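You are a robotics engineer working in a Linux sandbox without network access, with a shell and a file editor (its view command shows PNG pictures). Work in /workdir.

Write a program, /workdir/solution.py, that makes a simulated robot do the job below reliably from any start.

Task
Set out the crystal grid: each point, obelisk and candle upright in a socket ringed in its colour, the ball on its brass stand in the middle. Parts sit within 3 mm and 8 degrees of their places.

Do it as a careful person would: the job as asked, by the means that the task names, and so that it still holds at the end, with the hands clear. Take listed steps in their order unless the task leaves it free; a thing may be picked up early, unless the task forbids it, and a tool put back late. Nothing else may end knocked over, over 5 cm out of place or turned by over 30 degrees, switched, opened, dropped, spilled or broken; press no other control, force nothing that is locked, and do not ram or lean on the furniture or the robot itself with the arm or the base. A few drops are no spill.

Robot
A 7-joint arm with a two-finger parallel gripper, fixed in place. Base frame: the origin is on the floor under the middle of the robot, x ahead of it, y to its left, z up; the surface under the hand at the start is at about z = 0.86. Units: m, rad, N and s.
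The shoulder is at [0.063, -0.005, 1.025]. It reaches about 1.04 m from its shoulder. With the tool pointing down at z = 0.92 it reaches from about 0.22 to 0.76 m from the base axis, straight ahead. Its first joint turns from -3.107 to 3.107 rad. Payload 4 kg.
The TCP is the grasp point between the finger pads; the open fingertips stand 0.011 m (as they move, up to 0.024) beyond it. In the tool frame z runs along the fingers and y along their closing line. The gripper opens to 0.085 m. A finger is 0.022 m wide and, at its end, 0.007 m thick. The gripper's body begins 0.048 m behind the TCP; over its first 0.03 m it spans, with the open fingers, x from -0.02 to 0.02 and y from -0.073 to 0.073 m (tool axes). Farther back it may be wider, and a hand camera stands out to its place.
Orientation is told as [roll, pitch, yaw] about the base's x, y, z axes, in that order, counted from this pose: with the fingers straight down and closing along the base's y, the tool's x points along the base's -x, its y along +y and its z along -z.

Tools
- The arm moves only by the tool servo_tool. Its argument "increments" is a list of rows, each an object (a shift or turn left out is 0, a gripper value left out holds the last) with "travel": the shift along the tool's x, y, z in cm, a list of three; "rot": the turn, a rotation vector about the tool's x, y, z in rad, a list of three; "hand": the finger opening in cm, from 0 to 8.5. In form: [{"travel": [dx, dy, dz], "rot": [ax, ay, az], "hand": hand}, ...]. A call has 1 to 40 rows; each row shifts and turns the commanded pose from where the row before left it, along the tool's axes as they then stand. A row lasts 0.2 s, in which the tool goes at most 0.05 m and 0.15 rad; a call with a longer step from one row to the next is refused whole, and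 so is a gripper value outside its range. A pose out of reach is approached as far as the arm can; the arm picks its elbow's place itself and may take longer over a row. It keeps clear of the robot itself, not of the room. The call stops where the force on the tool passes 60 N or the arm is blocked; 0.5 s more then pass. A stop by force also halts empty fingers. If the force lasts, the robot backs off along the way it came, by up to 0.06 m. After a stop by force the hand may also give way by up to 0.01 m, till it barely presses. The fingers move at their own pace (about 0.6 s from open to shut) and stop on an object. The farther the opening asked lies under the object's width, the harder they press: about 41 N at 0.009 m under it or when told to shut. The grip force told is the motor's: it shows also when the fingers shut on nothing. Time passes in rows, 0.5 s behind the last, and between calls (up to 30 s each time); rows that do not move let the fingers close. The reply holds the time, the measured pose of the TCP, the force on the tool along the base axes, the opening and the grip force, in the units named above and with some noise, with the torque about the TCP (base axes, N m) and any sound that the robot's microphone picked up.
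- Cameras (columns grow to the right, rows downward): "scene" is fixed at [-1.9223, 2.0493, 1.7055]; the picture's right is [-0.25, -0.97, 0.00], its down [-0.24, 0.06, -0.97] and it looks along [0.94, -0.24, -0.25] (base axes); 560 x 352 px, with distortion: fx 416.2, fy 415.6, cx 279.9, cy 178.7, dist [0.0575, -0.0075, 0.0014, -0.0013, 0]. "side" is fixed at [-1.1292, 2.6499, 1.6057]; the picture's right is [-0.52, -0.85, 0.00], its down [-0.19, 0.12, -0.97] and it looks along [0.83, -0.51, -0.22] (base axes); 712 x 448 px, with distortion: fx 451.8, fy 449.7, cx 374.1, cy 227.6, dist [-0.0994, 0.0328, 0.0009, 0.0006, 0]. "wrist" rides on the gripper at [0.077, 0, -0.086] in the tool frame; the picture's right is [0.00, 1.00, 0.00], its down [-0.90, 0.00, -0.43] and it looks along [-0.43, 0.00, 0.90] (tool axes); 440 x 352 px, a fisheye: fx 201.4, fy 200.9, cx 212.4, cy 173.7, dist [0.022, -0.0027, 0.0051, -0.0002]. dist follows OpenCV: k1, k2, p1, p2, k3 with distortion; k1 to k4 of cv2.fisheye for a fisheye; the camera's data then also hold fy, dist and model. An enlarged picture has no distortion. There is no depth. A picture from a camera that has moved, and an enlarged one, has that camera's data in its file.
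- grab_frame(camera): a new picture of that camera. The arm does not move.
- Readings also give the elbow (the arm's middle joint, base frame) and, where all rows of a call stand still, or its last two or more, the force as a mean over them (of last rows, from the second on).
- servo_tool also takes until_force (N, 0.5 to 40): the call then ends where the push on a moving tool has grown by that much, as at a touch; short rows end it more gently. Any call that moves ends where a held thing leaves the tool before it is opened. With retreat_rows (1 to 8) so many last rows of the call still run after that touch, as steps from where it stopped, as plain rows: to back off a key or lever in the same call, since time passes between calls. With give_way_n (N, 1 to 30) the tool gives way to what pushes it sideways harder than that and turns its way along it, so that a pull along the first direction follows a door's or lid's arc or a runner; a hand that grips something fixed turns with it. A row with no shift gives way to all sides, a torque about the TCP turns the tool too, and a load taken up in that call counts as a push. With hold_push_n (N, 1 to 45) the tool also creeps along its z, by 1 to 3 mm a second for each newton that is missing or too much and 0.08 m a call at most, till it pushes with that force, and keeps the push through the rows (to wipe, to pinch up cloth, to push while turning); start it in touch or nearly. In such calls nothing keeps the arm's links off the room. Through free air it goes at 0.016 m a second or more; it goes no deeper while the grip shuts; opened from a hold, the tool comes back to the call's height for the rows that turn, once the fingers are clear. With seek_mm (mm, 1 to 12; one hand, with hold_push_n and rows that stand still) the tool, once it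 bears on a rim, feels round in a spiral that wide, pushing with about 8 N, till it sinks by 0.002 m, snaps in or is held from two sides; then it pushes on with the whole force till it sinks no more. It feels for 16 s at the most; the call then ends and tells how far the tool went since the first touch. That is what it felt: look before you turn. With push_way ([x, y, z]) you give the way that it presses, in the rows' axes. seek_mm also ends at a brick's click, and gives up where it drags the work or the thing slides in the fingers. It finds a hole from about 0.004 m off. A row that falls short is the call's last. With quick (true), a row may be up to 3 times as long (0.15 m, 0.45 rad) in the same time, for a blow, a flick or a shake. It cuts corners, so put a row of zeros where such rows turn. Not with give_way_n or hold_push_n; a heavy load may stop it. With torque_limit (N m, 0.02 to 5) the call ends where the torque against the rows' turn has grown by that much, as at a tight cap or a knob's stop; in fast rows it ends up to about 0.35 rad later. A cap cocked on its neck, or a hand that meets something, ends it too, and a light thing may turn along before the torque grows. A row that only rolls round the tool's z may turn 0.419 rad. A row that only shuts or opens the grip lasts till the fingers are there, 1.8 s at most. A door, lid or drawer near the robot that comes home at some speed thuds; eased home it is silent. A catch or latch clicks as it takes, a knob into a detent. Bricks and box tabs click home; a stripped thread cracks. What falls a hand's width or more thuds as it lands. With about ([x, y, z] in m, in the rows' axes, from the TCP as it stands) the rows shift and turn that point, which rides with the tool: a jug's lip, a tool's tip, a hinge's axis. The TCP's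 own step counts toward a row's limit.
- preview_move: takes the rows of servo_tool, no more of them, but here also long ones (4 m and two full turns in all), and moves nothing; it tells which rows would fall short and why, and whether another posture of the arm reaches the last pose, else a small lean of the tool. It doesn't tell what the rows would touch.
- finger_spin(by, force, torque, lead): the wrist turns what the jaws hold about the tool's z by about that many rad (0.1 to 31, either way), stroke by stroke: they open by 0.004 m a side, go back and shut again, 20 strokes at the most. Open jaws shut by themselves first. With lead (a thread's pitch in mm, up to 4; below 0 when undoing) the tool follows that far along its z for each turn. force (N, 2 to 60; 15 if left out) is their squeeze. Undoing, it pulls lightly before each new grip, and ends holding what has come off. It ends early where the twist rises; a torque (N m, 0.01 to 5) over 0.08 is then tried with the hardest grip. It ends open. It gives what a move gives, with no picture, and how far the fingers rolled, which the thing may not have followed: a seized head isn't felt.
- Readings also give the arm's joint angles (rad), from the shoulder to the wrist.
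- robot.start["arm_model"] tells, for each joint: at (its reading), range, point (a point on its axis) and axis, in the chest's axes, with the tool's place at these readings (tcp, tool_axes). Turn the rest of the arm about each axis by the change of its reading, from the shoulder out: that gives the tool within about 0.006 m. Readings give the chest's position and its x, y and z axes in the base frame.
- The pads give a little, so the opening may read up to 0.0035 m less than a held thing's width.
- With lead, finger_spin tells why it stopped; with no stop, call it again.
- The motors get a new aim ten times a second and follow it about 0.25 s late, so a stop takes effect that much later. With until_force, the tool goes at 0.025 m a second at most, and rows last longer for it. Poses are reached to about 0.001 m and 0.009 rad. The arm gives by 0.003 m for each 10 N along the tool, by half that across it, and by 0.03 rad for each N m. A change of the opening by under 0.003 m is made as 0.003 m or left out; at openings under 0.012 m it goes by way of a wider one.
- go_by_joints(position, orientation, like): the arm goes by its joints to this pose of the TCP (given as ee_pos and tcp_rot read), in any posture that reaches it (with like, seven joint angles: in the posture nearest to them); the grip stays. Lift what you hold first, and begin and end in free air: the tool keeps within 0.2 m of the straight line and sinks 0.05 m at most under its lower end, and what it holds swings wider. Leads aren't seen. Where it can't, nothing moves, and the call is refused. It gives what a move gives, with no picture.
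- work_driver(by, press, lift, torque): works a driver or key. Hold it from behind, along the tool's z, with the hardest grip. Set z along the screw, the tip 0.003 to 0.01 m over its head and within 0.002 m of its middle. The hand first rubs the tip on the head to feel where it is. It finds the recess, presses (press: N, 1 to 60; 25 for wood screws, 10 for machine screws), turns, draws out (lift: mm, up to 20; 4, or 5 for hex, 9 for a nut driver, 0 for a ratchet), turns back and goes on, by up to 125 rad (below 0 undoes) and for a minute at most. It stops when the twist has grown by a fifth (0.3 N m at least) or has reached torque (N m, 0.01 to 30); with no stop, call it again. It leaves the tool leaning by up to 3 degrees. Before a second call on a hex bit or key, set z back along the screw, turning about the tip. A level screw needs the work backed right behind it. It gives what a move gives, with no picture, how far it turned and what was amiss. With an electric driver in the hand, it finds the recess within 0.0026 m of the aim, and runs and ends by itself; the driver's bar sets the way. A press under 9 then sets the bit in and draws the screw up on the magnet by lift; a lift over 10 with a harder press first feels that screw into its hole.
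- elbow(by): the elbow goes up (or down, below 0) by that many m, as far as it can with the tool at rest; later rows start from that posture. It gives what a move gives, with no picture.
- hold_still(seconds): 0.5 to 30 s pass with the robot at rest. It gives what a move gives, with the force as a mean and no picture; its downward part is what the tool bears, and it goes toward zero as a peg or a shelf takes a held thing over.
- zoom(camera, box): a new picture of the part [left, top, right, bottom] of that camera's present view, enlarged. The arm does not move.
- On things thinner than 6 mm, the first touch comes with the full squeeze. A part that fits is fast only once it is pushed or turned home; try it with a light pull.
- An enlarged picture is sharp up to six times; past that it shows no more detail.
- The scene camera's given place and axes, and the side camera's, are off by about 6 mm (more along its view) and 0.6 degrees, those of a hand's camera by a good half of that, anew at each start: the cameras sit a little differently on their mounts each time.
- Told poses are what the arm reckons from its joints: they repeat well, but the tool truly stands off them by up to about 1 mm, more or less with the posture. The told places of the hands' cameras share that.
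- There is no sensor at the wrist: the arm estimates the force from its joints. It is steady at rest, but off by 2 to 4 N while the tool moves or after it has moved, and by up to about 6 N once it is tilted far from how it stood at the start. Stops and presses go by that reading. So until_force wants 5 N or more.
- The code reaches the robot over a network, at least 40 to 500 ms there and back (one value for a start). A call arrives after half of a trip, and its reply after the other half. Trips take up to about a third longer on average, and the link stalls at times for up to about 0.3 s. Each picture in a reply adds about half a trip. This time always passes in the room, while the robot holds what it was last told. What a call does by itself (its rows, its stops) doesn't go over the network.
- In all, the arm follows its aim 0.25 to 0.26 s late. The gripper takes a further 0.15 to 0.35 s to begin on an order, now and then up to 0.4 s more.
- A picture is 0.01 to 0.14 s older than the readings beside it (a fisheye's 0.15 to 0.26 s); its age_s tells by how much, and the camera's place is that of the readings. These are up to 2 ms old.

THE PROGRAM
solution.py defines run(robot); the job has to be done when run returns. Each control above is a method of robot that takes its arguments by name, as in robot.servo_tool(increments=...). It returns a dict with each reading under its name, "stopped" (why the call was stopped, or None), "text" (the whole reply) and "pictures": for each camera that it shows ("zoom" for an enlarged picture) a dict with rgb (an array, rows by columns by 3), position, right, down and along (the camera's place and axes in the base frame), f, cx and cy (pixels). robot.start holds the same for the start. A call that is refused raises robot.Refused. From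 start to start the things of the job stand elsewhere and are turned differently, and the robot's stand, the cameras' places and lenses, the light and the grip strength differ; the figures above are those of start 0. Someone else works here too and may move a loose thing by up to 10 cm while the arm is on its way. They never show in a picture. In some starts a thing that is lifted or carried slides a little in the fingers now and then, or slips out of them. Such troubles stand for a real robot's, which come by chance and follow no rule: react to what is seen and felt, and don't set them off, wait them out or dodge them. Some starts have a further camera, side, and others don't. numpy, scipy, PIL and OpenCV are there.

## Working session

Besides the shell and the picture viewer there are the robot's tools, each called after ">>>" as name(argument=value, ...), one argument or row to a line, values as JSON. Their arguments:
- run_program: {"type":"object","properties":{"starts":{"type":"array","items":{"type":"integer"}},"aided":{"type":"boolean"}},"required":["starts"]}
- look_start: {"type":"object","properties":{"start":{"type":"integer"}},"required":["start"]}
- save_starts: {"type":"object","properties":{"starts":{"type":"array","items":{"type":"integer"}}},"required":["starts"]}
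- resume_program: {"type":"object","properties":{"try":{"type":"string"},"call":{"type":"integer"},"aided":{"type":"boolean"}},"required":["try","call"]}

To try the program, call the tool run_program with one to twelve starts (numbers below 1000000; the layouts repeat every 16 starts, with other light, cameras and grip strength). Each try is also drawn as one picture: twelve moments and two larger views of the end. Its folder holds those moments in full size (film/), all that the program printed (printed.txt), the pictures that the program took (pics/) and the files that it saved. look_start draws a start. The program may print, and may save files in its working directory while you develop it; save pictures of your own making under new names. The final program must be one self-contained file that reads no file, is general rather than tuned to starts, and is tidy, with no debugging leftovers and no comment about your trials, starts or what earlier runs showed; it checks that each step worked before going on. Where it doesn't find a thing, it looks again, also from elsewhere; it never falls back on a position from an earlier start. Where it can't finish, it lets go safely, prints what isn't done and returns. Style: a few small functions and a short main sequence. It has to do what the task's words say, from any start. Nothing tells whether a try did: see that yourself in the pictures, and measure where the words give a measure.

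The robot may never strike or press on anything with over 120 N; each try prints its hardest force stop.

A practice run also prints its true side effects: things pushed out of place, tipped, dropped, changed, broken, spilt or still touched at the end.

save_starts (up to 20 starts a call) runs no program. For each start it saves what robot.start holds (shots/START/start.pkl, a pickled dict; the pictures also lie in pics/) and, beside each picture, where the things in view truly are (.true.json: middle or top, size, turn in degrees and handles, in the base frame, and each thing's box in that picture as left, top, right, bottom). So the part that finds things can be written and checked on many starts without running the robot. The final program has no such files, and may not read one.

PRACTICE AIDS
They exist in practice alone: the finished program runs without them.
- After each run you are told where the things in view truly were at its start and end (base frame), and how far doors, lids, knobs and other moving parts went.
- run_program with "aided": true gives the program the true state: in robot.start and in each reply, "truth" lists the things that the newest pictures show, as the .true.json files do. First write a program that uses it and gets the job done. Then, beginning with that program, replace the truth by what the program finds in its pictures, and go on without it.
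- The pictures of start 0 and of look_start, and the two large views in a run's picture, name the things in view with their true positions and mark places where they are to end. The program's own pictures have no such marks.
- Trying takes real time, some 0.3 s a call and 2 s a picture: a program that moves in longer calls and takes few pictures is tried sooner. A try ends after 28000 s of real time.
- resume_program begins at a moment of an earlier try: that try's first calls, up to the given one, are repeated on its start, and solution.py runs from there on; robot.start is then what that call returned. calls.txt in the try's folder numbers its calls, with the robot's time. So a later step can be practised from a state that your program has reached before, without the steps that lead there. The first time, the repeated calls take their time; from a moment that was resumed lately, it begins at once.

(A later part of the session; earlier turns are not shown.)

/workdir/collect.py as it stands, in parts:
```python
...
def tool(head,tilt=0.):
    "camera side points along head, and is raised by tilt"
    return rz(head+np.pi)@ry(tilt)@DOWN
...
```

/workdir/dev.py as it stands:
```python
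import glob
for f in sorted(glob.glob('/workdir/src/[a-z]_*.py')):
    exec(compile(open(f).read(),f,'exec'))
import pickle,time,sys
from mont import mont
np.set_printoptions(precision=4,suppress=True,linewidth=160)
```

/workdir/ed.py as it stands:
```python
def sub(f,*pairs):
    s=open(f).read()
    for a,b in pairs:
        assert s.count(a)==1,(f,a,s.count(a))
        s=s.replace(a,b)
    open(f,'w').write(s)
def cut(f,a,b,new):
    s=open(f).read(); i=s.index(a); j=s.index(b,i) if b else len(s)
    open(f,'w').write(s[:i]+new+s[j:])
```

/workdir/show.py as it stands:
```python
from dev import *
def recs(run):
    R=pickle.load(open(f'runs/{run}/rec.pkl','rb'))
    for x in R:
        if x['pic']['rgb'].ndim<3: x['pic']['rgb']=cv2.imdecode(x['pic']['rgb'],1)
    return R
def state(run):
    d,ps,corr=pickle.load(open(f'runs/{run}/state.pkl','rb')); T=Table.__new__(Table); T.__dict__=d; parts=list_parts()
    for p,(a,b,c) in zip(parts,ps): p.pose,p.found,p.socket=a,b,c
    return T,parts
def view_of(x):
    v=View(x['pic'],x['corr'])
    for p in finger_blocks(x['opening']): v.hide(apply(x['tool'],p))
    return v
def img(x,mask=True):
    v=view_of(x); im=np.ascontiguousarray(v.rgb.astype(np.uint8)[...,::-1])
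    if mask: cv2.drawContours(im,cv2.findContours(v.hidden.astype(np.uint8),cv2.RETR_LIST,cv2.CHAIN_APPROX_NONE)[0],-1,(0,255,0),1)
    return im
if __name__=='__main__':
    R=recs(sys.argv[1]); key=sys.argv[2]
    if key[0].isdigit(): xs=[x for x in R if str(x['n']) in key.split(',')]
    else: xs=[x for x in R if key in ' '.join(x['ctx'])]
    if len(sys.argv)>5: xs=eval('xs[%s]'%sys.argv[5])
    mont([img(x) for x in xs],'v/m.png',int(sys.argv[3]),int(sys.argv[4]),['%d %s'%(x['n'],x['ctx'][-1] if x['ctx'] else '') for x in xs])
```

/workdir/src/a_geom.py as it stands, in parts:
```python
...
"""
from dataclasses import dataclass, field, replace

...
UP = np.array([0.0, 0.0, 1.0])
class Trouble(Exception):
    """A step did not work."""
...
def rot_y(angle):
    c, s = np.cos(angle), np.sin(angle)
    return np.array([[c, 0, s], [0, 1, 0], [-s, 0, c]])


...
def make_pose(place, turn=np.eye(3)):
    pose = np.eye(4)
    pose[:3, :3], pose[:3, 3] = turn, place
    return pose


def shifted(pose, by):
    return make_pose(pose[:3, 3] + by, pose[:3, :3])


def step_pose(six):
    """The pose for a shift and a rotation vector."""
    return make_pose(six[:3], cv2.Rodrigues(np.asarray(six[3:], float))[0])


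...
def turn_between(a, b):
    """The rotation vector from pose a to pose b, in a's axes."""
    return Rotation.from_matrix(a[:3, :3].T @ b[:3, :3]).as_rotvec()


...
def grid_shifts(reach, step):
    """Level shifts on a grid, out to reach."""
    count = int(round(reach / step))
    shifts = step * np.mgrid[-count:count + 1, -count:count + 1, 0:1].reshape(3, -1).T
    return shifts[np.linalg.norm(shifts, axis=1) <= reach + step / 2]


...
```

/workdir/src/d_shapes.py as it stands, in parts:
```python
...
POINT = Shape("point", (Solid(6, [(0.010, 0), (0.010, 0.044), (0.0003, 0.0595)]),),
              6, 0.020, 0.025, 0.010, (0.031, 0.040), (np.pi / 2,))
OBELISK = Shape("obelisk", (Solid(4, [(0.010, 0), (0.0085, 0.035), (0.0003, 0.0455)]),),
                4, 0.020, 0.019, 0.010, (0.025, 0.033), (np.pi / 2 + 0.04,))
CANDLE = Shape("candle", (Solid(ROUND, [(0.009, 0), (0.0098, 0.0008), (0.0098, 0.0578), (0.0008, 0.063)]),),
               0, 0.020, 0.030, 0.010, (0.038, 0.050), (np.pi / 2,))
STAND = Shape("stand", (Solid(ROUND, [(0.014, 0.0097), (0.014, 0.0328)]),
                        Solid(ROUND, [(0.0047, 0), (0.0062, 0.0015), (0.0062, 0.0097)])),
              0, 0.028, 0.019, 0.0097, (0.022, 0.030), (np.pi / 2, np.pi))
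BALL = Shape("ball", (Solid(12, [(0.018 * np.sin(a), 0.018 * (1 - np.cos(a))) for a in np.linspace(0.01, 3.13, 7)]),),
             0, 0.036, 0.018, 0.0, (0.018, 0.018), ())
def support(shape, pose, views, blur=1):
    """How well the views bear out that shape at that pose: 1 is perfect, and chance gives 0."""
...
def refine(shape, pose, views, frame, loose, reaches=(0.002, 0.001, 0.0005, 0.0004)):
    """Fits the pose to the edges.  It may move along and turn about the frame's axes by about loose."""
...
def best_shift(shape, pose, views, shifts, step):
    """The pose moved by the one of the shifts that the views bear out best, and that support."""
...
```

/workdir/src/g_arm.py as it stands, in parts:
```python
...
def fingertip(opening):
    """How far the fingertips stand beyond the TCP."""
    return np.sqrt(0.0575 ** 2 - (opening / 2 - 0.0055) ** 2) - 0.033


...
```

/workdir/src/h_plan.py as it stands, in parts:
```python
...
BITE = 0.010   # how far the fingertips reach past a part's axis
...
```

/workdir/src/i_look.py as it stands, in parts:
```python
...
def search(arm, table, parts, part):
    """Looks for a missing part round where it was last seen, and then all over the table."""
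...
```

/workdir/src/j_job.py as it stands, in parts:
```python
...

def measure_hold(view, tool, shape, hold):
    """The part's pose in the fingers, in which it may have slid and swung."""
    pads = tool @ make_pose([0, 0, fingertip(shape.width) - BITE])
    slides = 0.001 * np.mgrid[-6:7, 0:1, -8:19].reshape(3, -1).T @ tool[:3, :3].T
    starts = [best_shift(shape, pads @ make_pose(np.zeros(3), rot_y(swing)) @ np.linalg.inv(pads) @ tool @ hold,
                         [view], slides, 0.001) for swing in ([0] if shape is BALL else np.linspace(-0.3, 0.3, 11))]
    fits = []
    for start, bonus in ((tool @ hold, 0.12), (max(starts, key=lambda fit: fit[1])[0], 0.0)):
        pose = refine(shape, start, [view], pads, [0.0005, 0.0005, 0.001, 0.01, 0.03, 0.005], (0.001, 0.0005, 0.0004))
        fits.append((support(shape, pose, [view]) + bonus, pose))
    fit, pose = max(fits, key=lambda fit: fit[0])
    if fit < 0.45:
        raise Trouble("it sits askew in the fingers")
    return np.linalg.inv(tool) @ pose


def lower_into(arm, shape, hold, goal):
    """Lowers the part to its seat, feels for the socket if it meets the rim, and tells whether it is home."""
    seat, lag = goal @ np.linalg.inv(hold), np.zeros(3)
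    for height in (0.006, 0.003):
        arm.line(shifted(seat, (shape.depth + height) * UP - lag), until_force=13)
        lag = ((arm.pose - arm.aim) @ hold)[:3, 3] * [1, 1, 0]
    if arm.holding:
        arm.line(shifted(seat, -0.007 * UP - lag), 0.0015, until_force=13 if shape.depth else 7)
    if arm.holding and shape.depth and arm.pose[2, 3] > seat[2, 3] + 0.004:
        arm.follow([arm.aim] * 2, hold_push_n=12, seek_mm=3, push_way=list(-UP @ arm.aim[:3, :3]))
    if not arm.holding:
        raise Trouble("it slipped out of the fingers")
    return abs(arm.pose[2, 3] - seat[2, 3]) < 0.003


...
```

View /workdir/v/m.png

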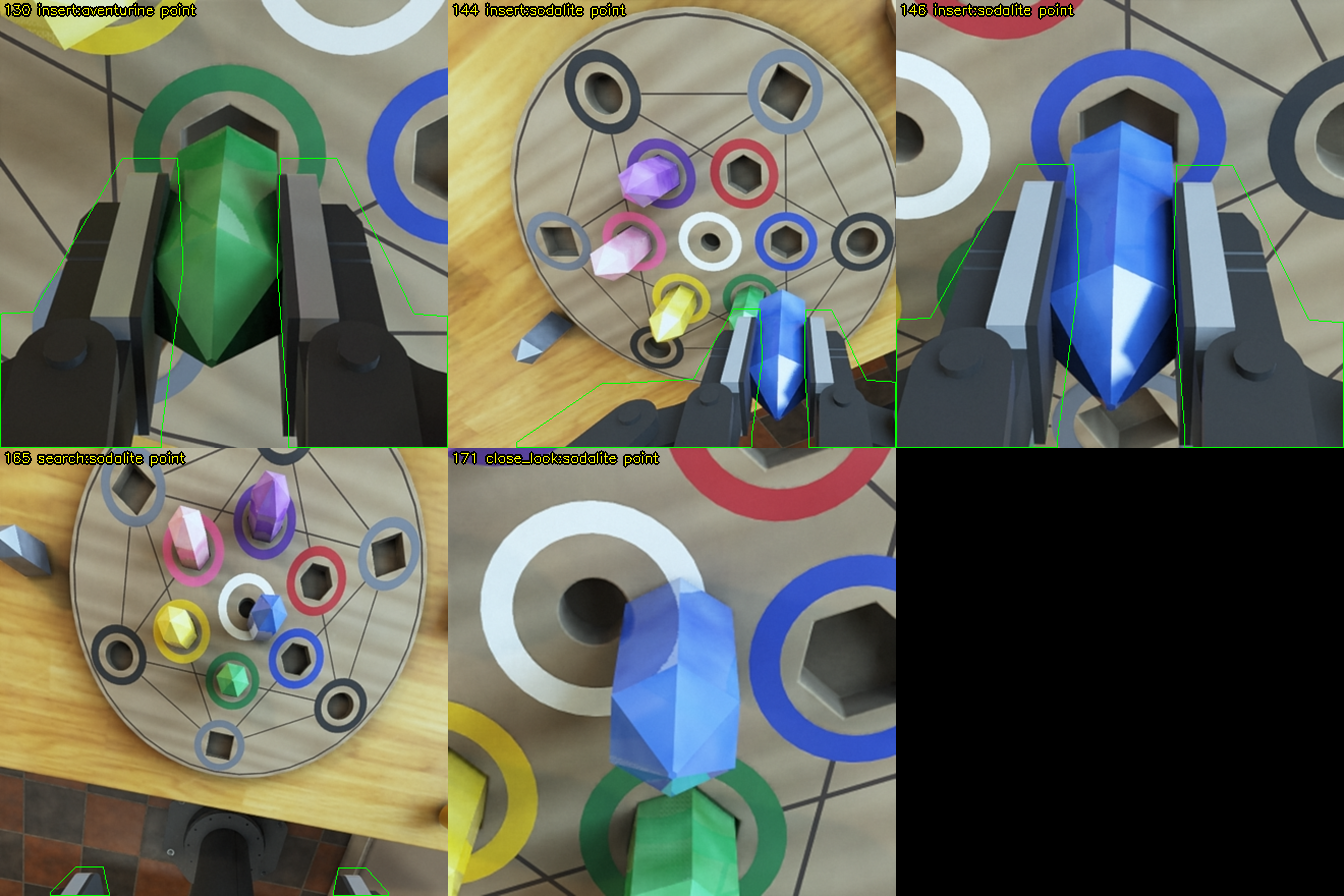

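```bash
cd /workdir && python - <<'E'
from ed import *
cut('src/j_job.py','def measure_hold(','def lower_into','''def measure_hold(view, tool, shape, hold):
    """The part's pose in the fingers, in which it may have slid and swung."""
    pads = tool @ make_pose([0, 0, fingertip(shape.width) - BITE])

    def polished(start):
        start = best_shift(shape, start, [view], grid_shifts(0.0018, 0.0003) @ view.pose[:3, :3].T, 0.0005)[0]
        pose = refine(shape, start, [view], pads, [0.0005, 0.0005, 0.001, 0.01, 0.03, 0.005], (0.001, 0.0005, 0.0004))
        return pose, support(shape, pose, [view])

    pose, fit = polished(tool @ hold)
    slides = 0.001 * np.mgrid[-7:8, -0.6:0.7:0.6, -8:21].reshape(3, -1).T @ tool[:3, :3].T
    swings = [make_pose(np.zeros(3), rot_y(swing)) for swing in ([0] if shape is BALL else np.linspace(-0.4, 0.4, 17))]
    starts = [best_shift(shape, pads @ swing @ np.linalg.inv(pads) @ tool @ hold, [view], slides, 0.001)
              for swing in swings]
    slid, slid_fit = max((polished(polished(start)[0]) for start, _ in sorted(starts, key=lambda s: -s[1])[:4]),
                         key=lambda found: found[1])
    if max(fit, slid_fit) < 0.4:
        raise Trouble("it sits askew in the fingers")
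    return np.linalg.inv(tool) @ (slid if slid_fit > fit + 0.1 else pose)


''')
E
cat > t19.py <<'E'
from show import *
SH={s.name:s for s in (POINT,OBELISK,CANDLE,STAND,BALL)}
rng=np.random.default_rng(0); res={}
for run in sys.argv[1:]:
    for x in recs(run):
        if 'shape' not in x: continue
        sh=SH[x['shape']]; v=view_of(x); t=time.time()
        h=measure_hold(v,x['tool'],sh,x['hold0']); f=support(sh,x['tool']@h,[v]); t=time.time()-t
        pads=make_pose([0,0,0.013]); d=np.r_[rng.uniform(-.002,.002),0,-rng.uniform(0.001,.012),0,rng.uniform(-.2,.2)*(sh is not BALL),0]
        try: h2=measure_hold(v,x['tool'],sh,pads@step_pose(d)@np.linalg.inv(pads)@x['hold0'])
        except Trouble: h2=h*0
        res.setdefault(sh.name,[]).append(np.r_[f,1000*(h-x['hold0'])[:3,3],np.degrees(turn_between(np.linalg.inv(h),np.linalg.inv(x['hold0'])))[:2],1000*np.linalg.norm((h2-h)[:3,3])])
        if f<.6 or res[sh.name][-1][-1]>1.5: print(run,x['n'],sh.name,res[sh.name][-1].round(2),d.round(3),round(support(sh,x['tool']@h2,[v]),2))
for k,r in res.items(): r=np.array(r); print(k,len(r),'min fit %.2f'%r[:,0].min(),r.mean(0).round(2),r.std(0).round(2))
print(t)
E
python t19.py 014_start{4,5,9} > /tmp/a & python t19.py 014_start{7,8,10} >/tmp/b; wait; cat /tmp/a /tmp/b
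```

```text
014_start4 98 point [ 0.86 -0.13 -0.13 -0.54 -0.03  0.31  1.53] [-0.002  0.    -0.01   0.     0.165  0.   ] 0.85
014_start4 114 point [ 0.84 -0.17 -0.01 -0.52  0.15  0.28  2.54] [ 0.     0.    -0.009  0.     0.017  0.   ] 0.82
014_start4 164 point [ 0.81  0.04  0.21 -0.55  0.09  0.25  2.28] [-0.001  0.    -0.01   0.     0.017  0.   ] 0.78
014_start4 197 obelisk [ 0.89  0.24  0.28 -0.39 -0.28 -0.17  5.35] [-0.002  0.    -0.008  0.     0.059  0.   ] 0.78
014_start4 230 candle [ 0.72  0.12  0.56 -0.38 -0.13 -0.26  9.38] [ 0.002  0.    -0.009  0.     0.06   0.   ] 0.67
014_start4 247 candle [ 0.82 -0.01  0.45 -0.4  -0.02  0.29  7.55] [ 0.001  0.    -0.005  0.    -0.146  0.   ] 0.76
014_start4 264 candle [ 0.86  0.72  0.16 -0.4  -0.06 -0.05  3.01] [ 0.001  0.    -0.007  0.    -0.076  0.   ] 0.9
014_start5 127 point [ 0.88 -0.48  0.11 -0.44 -0.15  0.25  1.59] [-0.001  0.    -0.011  0.    -0.177  0.   ] 0.85
014_start5 194 obelisk [ 0.79  0.55  0.19 -0.34 -0.47  0.31  7.07] [ 0.     0.    -0.004  0.     0.069  0.   ] 0.61
014_start5 228 candle [ 0.87  0.1   0.19 -0.09  0.03  0.08  3.62] [-0.002  0.    -0.008  0.     0.171  0.   ] 0.83
014_start5 245 candle [ 0.75  0.78 -0.1   0.48  0.06 -0.34  5.51] [-0.     0.    -0.012  0.    -0.     0.   ] 0.83
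014_start5 262 candle [ 0.74 -0.68 -0.05 -0.02  0.39 -0.25  8.29] [-0.     0.    -0.008  0.     0.198  0.   ] 0.68
014_start9 81 point [ 0.83 -0.36 -0.54 -0.42 -0.43  0.5   1.91] [-0.     0.    -0.009  0.     0.084  0.   ] 0.81
014_start9 130 point [ 0.87 -0.26 -0.96 -0.04 -0.58  0.37  9.5 ] [ 0.001  0.    -0.012  0.     0.183  0.   ] 0.7
014_start9 263 candle [ 0.73 -0.55 -0.77 -0.54 -0.04  0.03  4.1 ] [-0.002  0.    -0.009  0.    -0.194  0.   ] 0.61
014_start9 296 candle [ 0.75  0.56 -0.68  0.17 -0.03  0.07  2.6 ] [-0.002  0.    -0.01   0.    -0.173  0.   ] 0.69
point 18 min fit 0.77 [ 0.85 -0.12 -0.16 -0.33 -0.01  0.26  1.53] [0.04 0.25 0.43 0.29 0.41 0.16 2.06]
obelisk 9 min fit 0.79 [ 0.87 -0.06 -0.2  -0.37  0.03  0.13  1.85] [0.05 0.35 0.61 0.18 0.35 0.21 2.39]
candle 9 min fit 0.72 [ 0.78  0.09 -0.11 -0.11  0.02  0.01  4.97] [0.05 0.49 0.48 0.33 0.14 0.27 2.75]
stand 3 min fit 0.84 [ 0.86 -0.03 -0.28  0.1   0.04  0.79  0.4 ] [0.02 0.41 0.36 0.24 0.33 0.19 0.22]
ball 3 min fit 0.79 [ 0.81 -0.49 -0.01  0.34  0.    0.02  0.09] [0.01 0.66 0.4  0.24 0.   0.06 0.05]
0.056058406829833984
014_start7 98 point [ 0.77  0.03  0.15 -0.45  0.05  0.38  2.77] [-0.002  0.    -0.01   0.     0.165  0.   ] 0.77
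014_start7 164 point [ 0.82 -0.04  0.11 -0.22  0.58  0.24  4.6 ] [ 0.001  0.    -0.001  0.     0.092  0.   ] 0.74
014_start7 180 point [ 0.85  0.1   0.04 -0.35  0.32  0.28  1.66] [-0.001  0.    -0.01   0.     0.017  0.   ] 0.79
014_start7 229 obelisk [ 0.74 -0.27  0.27 -0.34  0.11  0.27  7.23] [ 0.     0.    -0.005  0.     0.199  0.   ] 0.67
014_start7 262 candle [0.76 0.38 0.08 0.03 0.23 0.01 6.92] [ 0.001  0.    -0.005  0.    -0.146  0.   ] 0.63
014_start7 279 candle [0.83 0.5  0.47 0.42 0.09 0.32 3.78] [ 0.001  0.    -0.007  0.    -0.076  0.   ] 0.88
014_start8 83 point [ 0.83 -0.2   0.56 -0.37 -0.38  0.28  3.32] [ 0.     0.    -0.005  0.    -0.043  0.   ] 0.79
014_start8 100 point [ 0.83 -0.12 -0.05 -0.36  0.55  0.34  4.46] [ 0.002  0.    -0.003  0.     0.049  0.   ] 0.78
014_start8 230 candle [ 0.73 -0.6   0.41  0.21  0.13 -0.14  9.4 ] [-0.002  0.    -0.008  0.     0.171  0.   ] 0.7
014_start8 264 candle [ 0.65 -0.11  0.41 -0.1   0.03 -0.08  9.82] [-0.     0.    -0.008  0.     0.198  0.   ] 0.7
014_start10 113 point [ 0.82  0.19  0.02 -0.18  0.22  0.25  2.87] [ 0.002  0.    -0.012  0.    -0.194  0.   ] 0.82
014_start10 129 point [ 0.87 -0.09  0.24 -0.18 -0.45  0.07  1.55] [ 0.001  0.    -0.012  0.     0.183  0.   ] 0.84
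014_start10 196 obelisk [ 0.76 -0.29 -0.02 -0.4   0.56  0.15 11.76] [ 0.     0.    -0.006  0.     0.172  0.   ] 0.62
014_start10 247 candle [0.78 0.03 0.55 0.36 0.08 0.01 2.05] [ 0.001  0.    -0.007  0.     0.172  0.   ] 0.7
014_start10 264 candle [ 0.77 -0.5   0.19  0.24  0.33 -0.02  5.48] [-0.002  0.    -0.01   0.    -0.173  0.   ] 0.69
014_start10 298 ball [ 0.83 -0.29 -0.11  1.11  0.   -0.   16.96] [ 0.     0.    -0.004  0.    -0.     0.   ] 0.62
point 18 min fit 0.77 [ 0.84  0.07  0.28 -0.3   0.11  0.24  1.61] [0.03 0.18 0.23 0.19 0.28 0.13 1.37]
obelisk 9 min fit 0.74 [ 0.87  0.01  0.31 -0.22  0.12  0.11  2.49] [0.08 0.28 0.22 0.23 0.24 0.18 3.91]
candle 9 min fit 0.65 [ 0.77 -0.02  0.38  0.15  0.06  0.08  4.32] [0.07 0.36 0.2  0.18 0.15 0.15 3.56]
stand 3 min fit 0.80 [ 0.83 -0.25  0.24  0.07  0.12  0.51  0.36] [0.03 0.38 0.17 0.44 0.08 0.13 0.19]
ball 3 min fit 0.80 [ 0.81 -0.32  0.2   0.26 -0.    0.04  5.71] [0.01 0.16 0.24 0.61 0.   0.04 7.95]
0.05736279487609863
```

```bash
cd /workdir && grep -h "< measure_hold" runs/014*/log.txt runs/009*/log.txt | python -c "
import sys,re,numpy as np
v=np.array([[float(a) for a in re.search(r'true \[(.*?)\]',l)[1].split()] for l in sys.stdin if 'true' in l]); print(len(v),v[np.abs(v).max(1)>1.8])"
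python - <<'E'
from ed import *
cut('src/j_job.py','def measure_hold(','def lower_into','''def measure_hold(view, tool, shape, hold):
    """The part's pose in the fingers.  It may have slid, most likely straight down, and swung."""
    view, pads = copy(view), tool @ make_pose([0, 0, fingertip(shape.width) - BITE])
    view.hidden = np.zeros_like(view.hidden)

    def polished(pose):
        pose = best_shift(shape, pose, [view], grid_shifts(0.0015, 0.0003) @ view.pose[:3, :3].T, 0.0005)[0]
        return refine(shape, pose, [view], pads, [0.0005, 0.0005, 0.001, 0.01, 0.03 * bool(shape.depth), 0.005],
                      (0.001, 0.001, 0.0005, 0.0005, 0.0004))

    def likelihood(pose):
        shift = (pose - tool @ hold)[:3, 3]
        return support(shape, pose, [view]) - min(0.1, 20 * np.linalg.norm(shift[:2]) + 4 * abs(shift[2]))

    slides = 0.001 * np.mgrid[-7:8, -0.6:0.7:0.6, -8:21].reshape(3, -1).T @ tool[:3, :3].T
    swung = [best_shift(shape, pads @ make_pose(np.zeros(3), rot_y(swing)) @ np.linalg.inv(pads) @ tool @ hold,
                        [view], slides, 0.001) for swing in (np.linspace(-0.4, 0.4, 17) if shape.depth else [0])]
    starts = [shifted(tool @ hold, -drop * UP) for drop in np.arange(0, 0.02, 0.002)]
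    starts += [pose for pose, _ in sorted(swung, key=lambda fit: -fit[1])[:6]]
    pose = max(map(polished, starts), key=likelihood)
    if support(shape, pose, [view]) < 0.35:
        raise Trouble("it sits askew in the fingers")
    return np.linalg.inv(tool) @ pose


''')
sub('src/a_geom.py',("from dataclasses","from copy import copy\nfrom dataclasses"))
sub('t19.py',("v=view_of(x);","v=view_of(x); v.hidden*=0;"),("        res.setdefault","""        try: h3=measure_hold(v,x['tool'],sh,np.linalg.inv(x['tool'])@shifted(x['tool']@x['hold0'],-d[2]*UP))
        except Trouble: h3=h*0
        lat=lambda a: 1000*np.linalg.norm((x['tool']@a-x['tool']@h)[:2,3])
        res.setdefault"""),("1000*np.linalg.norm((h2-h)[:3,3])])","lat(h3),lat(h2)])"),("f<.6 or res[sh.name][-1][-1]>1.5","f<.5 or res[sh.name][-1][-2:].max()>1.5"))
E
python t19.py 014_start{4,5,9} > /tmp/a & python t19.py 014_start{7,8,10} >/tmp/b; wait; cat /tmp/a /tmp/b
```

```text
159 [[ 0.39  0.51  2.35]
 [-0.5   2.75  5.62]
 [-4.87 -1.7   6.17]]
014_start4 230 candle [ 0.67 -0.04  0.62 -0.01 -0.09  0.04  0.12  4.39] [ 0.002  0.    -0.009  0.     0.06   0.   ] 0.54
014_start4 264 candle [ 0.78  0.8   0.17 -0.53 -0.06 -0.1   0.03 16.28] [ 0.001  0.    -0.007  0.    -0.076  0.   ] 0.78
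014_start4 281 stand [ 0.78  0.28 -0.01  0.02  0.01  0.47  0.82  1.52] [-0.     0.    -0.011  0.     0.174  0.   ] 0.75
014_start5 94 point [ 0.75 -0.29  0.13 -0.59  0.73  0.24  0.26  1.53] [ 0.002  0.    -0.003  0.     0.049  0.   ] 0.74
014_start5 228 candle [ 0.78 -0.71  0.25  1.45  0.04  0.71  0.    2.6 ] [-0.002  0.    -0.008  0.     0.171  0.   ] 0.76
014_start5 245 candle [ 0.72  0.04 -0.04  2.05  0.11  0.52  0.06  5.62] [-0.     0.    -0.012  0.    -0.     0.   ] 0.72
014_start5 262 candle [ 0.71 -0.75 -0.03  0.11  0.43 -0.18  0.01  6.94] [-0.     0.    -0.008  0.     0.198  0.   ] 0.66
point 18 min fit 0.74 [ 0.79 -0.4  -0.17  0.27 -0.01  0.7   0.2   0.5 ] [0.04 0.56 0.45 1.18 0.43 0.91 0.29 0.45]
obelisk 9 min fit 0.78 [ 0.84  0.09 -0.21 -0.63  0.05 -0.    0.11  0.25] [0.03 0.32 0.61 0.26 0.42 0.22 0.07 0.14]
candle 9 min fit 0.67 [ 0.74 -0.16 -0.09  0.39  0.06  0.27  0.07  4.07] [0.04 0.51 0.5  0.87 0.15 0.35 0.07 4.97]
stand 3 min fit 0.78 [ 0.8  -0.47 -0.29  0.55  0.04  0.65  0.34  1.05] [0.01 0.54 0.33 0.38 0.42 0.15 0.34 0.62]
ball 3 min fit 0.75 [ 0.77 -0.76 -0.01  0.67 -0.    0.    0.03  0.03] [0.01 0.68 0.39 0.27 0.   0.   0.02 0.02]
0.11890673637390137
014_start7 81 point [ 0.76  0.23  0.41  0.43 -0.09  0.12  0.01  1.95] [ 0.001  0.    -0.004  0.    -0.184  0.   ] 0.76
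014_start7 164 point [ 0.81  0.02  0.11 -0.33  0.61  0.2   0.27  3.87] [ 0.001  0.    -0.001  0.     0.092  0.   ] 0.75
014_start7 180 point [ 0.76  0.18  0.02 -0.52  0.33  0.17  0.13  1.58] [-0.001  0.    -0.01   0.     0.017  0.   ] 0.78
014_start7 279 candle [0.79 0.37 0.49 0.67 0.09 0.4  0.11 3.51] [ 0.001  0.    -0.007  0.    -0.076  0.   ] 0.8
014_start8 164 point [ 0.76  0.18  0.11 -0.28  0.31  0.02  0.09  2.11] [ 0.001  0.    -0.004  0.    -0.179  0.   ] 0.74
014_start8 264 candle [ 0.65 -0.25  0.47  0.16 -0.01  0.03  0.01  7.92] [-0.     0.    -0.008  0.     0.198  0.   ] 0.6
014_start10 96 point [ 0.8   0.09  0.49 -0.34  0.26  0.12  0.04  2.31] [ 0.002  0.    -0.002  0.     0.092  0.   ] 0.75
014_start10 162 point [ 0.75 -0.17 -0.05 -0.75 -0.02  0.21  0.51  1.51] [ 0.001  0.    -0.006  0.    -0.107  0.   ] 0.79
014_start10 230 candle [ 0.82  0.19  0.14  0.19 -0.18  0.07  0.04 13.67] [-0.002  0.    -0.009  0.    -0.194  0.   ] 0.77
014_start10 247 candle [0.72 0.03 0.56 0.39 0.08 0.03 0.07 5.23] [ 0.001  0.    -0.007  0.     0.172  0.   ] 0.74
point 18 min fit 0.74 [ 0.78  0.09  0.28 -0.33  0.11  0.26  0.15  0.91] [0.03 0.32 0.24 0.59 0.28 0.4  0.18 1.06]
obelisk 9 min fit 0.74 [ 0.84  0.15  0.28 -0.48  0.16  0.02  0.08  0.15] [0.05 0.38 0.22 0.36 0.3  0.15 0.06 0.09]
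candle 9 min fit 0.65 [ 0.74 -0.15  0.41  0.45  0.05  0.25  0.08  3.56] [0.04 0.42 0.2  0.3  0.16 0.17 0.04 4.42]
stand 3 min fit 0.75 [ 0.78 -0.73  0.19  0.72  0.24  0.55  0.11  0.19] [0.02 0.24 0.15 0.37 0.16 0.1  0.02 0.14]
ball 3 min fit 0.76 [ 0.78 -0.58  0.21  0.58 -0.    0.    0.04  0.02] [0.01 0.21 0.23 0.62 0.01 0.   0.02 0.01]
0.11513853073120117
```

```bash
cd /workdir && ls && wc -l src/*.py && cat build.sh && cat devhook.py
```

```text
build.sh
collect.py
data.py
dev.py
devhook.py
dump.py
ed.py
exp1.py
lg.sh
mont.py
pics
runs
shots
show.py
sm.py
solution.py
src
src_v1
start0
t1.py
t10.py
t11.py
t12.py
t13.py
t14.py
t15.py
t16.py
t17.py
t18.py
t19.py
t2.py
t3.py
t4.py
t5.py
t6.py
t7.py
t8.py
t9.py
util.py
v
   81 src/a_geom.py
  121 src/b_view.py
   84 src/c_board.py
  198 src/d_shapes.py
  114 src/e_find.py
   90 src/f_table.py
  168 src/g_arm.py
  119 src/h_plan.py
  197 src/i_look.py
  197 src/j_job.py
 1369 total
#!/bin/bash
cd /workdir
cat src/[a-z]_*.py > solution.py
[ "$1" = final ] || cat devhook.py >> solution.py
python -c "import solution" && rm -f log.txt; wc -l solution.py


# ======== development logging (not part of the final program)
import pickle as _pk, time as _time, traceback as _tb
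np.set_printoptions(precision=2, suppress=True, linewidth=200)
_L = open('log.txt', 'w'); _REC = []; _TRUTH = {}
def _log(*a): print(*a, file=_L, flush=True)
class _Spy:
    def __init__(s, r): s.r = r; s.start = r.start; s.Refused = r.Refused; s.n = 0
    def __getattr__(s, k):
        f = getattr(s.r, k)
        def g(**kw):
            rep = f(**kw); s.n += 1
            o = {a: b for a, b in kw.items() if a != 'increments'}
            if k == 'servo_tool':
                rows = kw['increments']
                _log('  #%d t%.0f servo n%d' % (s.n, rep['time_s'], len(rows)), rows[0].get('hand', ''), o or '', 'p', 1000 * np.array(rep['ee_pos']),
                     'err', 1000 * (np.array(rep['ee_pos']) - _ARM[0].aim[:3, 3]), 'F', np.array(rep['wrist_force']), 'open %.1f' % (1000 * rep['opening']), 'g', rep['grip_force'],
                     'q1 %.2f' % rep['joint angles'][0], (rep['stopped'] or '')[:110].replace('the force on the tool changed by as much as was asked','FORCE').split('; the comm')[0])
                if (rep['stopped'] and 'as was asked' not in rep['stopped']) or 'seek_mm' in kw or 'sound' in rep['text'].lower(): _log('     TEXT', ' | '.join(l for l in rep['text'].split('\n') if l.split(':')[0] not in ('time_s','ee_pos','tcp_rot','wrist_force','opening','grip_force','joint angles','elbow','chest position','chest axes','ft_torque',"joints allow a turn about the tool's z of"))[:500])
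            else: _log('  #%d' % s.n, k, o if k != 'go_by_joints' else '')
            if k == 'zoom':
                _REC.append(dict(n=s.n, pic=rep['pictures']['zoom'], truth=rep.get('truth'), tool=_ARM[0].pose, opening=_ARM[0].opening, corr=_ARM[0].correction, ctx=list(_CTX)))
            for t in rep.get('truth') or []: _TRUTH[t['name']] = _TRUTH.get(t['name'], [])[-12:] + [t]
            return rep
        return g
_ARM = []; _CTX = []
_init = Arm.__init__
def _i(self, robot): _ARM.append(self); _init(self, robot)
Arm.__init__ = _i
def _ps(T): return '%s r%s' % (1000 * T[:3, 3], np.degrees(Rotation.from_matrix(T[:3, :3]).as_rotvec()))
def _wrap(name, show=None):
    f = globals()[name]
    def g(*a, **k):
        p = [x for x in a if isinstance(x, Part)]
        _CTX.append(name + (':' + p[0].name if p else '')); _log('>', _CTX[-1]); t = _time.process_time()
        try:
            r = f(*a, **k)
            _log('<', name, '%.1fs' % (_time.process_time() - t), show(r, *a) if show else '')
            return r
        except Trouble as e:
            _log('! TROUBLE', name, e, 'merit %.2f' % _LAST['merit'][-1] if name == 'close_look' else ''); raise
        finally: _CTX.pop()
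    globals()[name] = g
def _true_near(part):
    ts = [t for n, v in _TRUTH.items() if part.name in n and (n.split()[-1] == part.shape.name) for t in v]
    if not ts or part.pose is None: return ''
    t = min(ts[::-1], key=lambda t: np.linalg.norm(part.centre[:2] - t['centre'][:2]))
    return 'true d%s tilt %s' % (1000 * (part.centre - t['centre']), t['tilt'])
def _move(m, *a):
    t = m.tool_for(m.start); g = m.tool_for(m.goal); return 'cost %.2f w %.0f tilt %.0f/%.0f q%s goalq%s goalz %.1f' % (m.cost, 1000 * m.width, np.degrees(np.arcsin(t[2, 0])), np.degrees(np.arcsin(g[2, 0])), posture(t), posture(g), m.goal[2, 2])
_wrap('find_board', lambda r, *a: _ps(r)); _wrap('find_board_again', lambda r, a, t, p: _ps(t.board))
_wrap('study_board', lambda r, *a: _ps(r) + ' corr ' + _ps(_ARM[0].correction))
def _save(r, arm, parts):
    _pk.dump((r.__dict__, [(p.pose, p.found, p.socket) for p in parts], arm.correction), open('state.pkl', 'wb')); return len(r.clutter)
_wrap('survey', _save)
_ts = take_sightings
def take_sightings(parts, found, least):
    miss = [p for p in parts if not p.found]; _ts(parts, found, least)
    sc = lambda p: max([s for s, q, pose in found if q is p and (pose is p.pose or not p.found)] or [0])
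    if miss: _log('  sight', least, '; '.join('%s %s %.2f%s' % (p.name[:4], (1000 * p.centre).round(), sc(p), '' if p.pose[2, 2] > .999 else ' TILT %.0f' % np.degrees(np.arccos(p.pose[2, 2]))) if p.found else p.name + ' MISSING %.2f' % sc(p) for p in miss))
_wrap('find_parts'); _wrap('find_leaning'); _wrap('search'); _wrap('advance'); _wrap('check_grid'); _wrap('free_hand')
_wrap('choose_move', _move)
_LAST = {}
def _keep(name):
    f = globals()[name]
    def g(*a, **k):
        r = f(*a, **k); _LAST[name] = _LAST.get(name, [])[-1:] + [r]; return r
    globals()[name] = g
for _n in ('merit', 'support', 'fit_board', 'refine'): _keep(_n)
_wrap('close_look', lambda r, arm, t, p, *a: '%s merit %.2f %s' % (p.name, _LAST['merit'][-1], _true_near(p)))
_wrap('pick_up')
def _mh(r, view, tool, shape, hold):
    _REC[-1].update(hold0=hold, hold1=r, shape=shape.name)
    d = r @ np.linalg.inv(hold)
    tr = [t for t in _REC[-1]['truth'] or [] if t['name'].split()[-1] == shape.name]
    c = apply(tool @ r, {'point': .03, 'obelisk': .023, 'candle': .031, 'stand': .0165, 'ball': .018}[shape.name] * UP)
    t = min(tr, key=lambda t: np.linalg.norm(c - t['centre'])) if tr else None
    return '%s dfoot %s drot %s fit %.2f %.2f' % (shape.name, 1000 * (r - hold)[:3, 3], np.degrees(Rotation.from_matrix(d[:3, :3]).as_rotvec()), *_LAST['support']) + (' true %s tilt %s' % (1000 * (t['centre'] - c), t['tilt']) if t else '') + (' SLID' if np.linalg.norm((r - hold)[:3, 3]) > 0.002 else '')
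_wrap('measure_hold', _mh)
_fb = follow_board
def follow_board(view, table, parts, reach):
    b = table.board
    try: _fb(view, table, parts, reach)
    finally: _log('  board d%s yaw %.2f fit %.2f' % (1000 * (table.board - b)[:3, 3], np.degrees(turn_between(b, table.board)[2]), _LAST['fit_board'][-1][1]))
_wrap('lower_into', lambda r, arm, shape, hold, goal: '%s %s foot %s' % (shape.name, r, 1000 * (arm.pose @ hold - goal)[:3, 3]))
_wrap('is_seated', lambda r, p, v: '%s %s n%d %.2f %s %.1f' % (p.name, r, len(v), _LAST['support'][-1], 1000 * (_LAST['refine'][-1] - p.pose)[:3, 3], np.degrees(np.arccos(min(1, _LAST['refine'][-1][2, 2])))))
_wrap('insert'); _wrap('set_down', lambda r, a, t, p, m, g: '%s %s' % (p.found, _ps(g)))
_run = run
def run(robot):
    try: _run(_Spy(robot))
    except Exception: _log(_tb.format_exc()); print(_tb.format_exc()[-400:])
    for x in _REC: x['pic'] = dict(x['pic'], rgb=cv2.imencode('.png', x['pic']['rgb'])[1])
    _pk.dump(_REC, open('rec.pkl', 'wb'))
```

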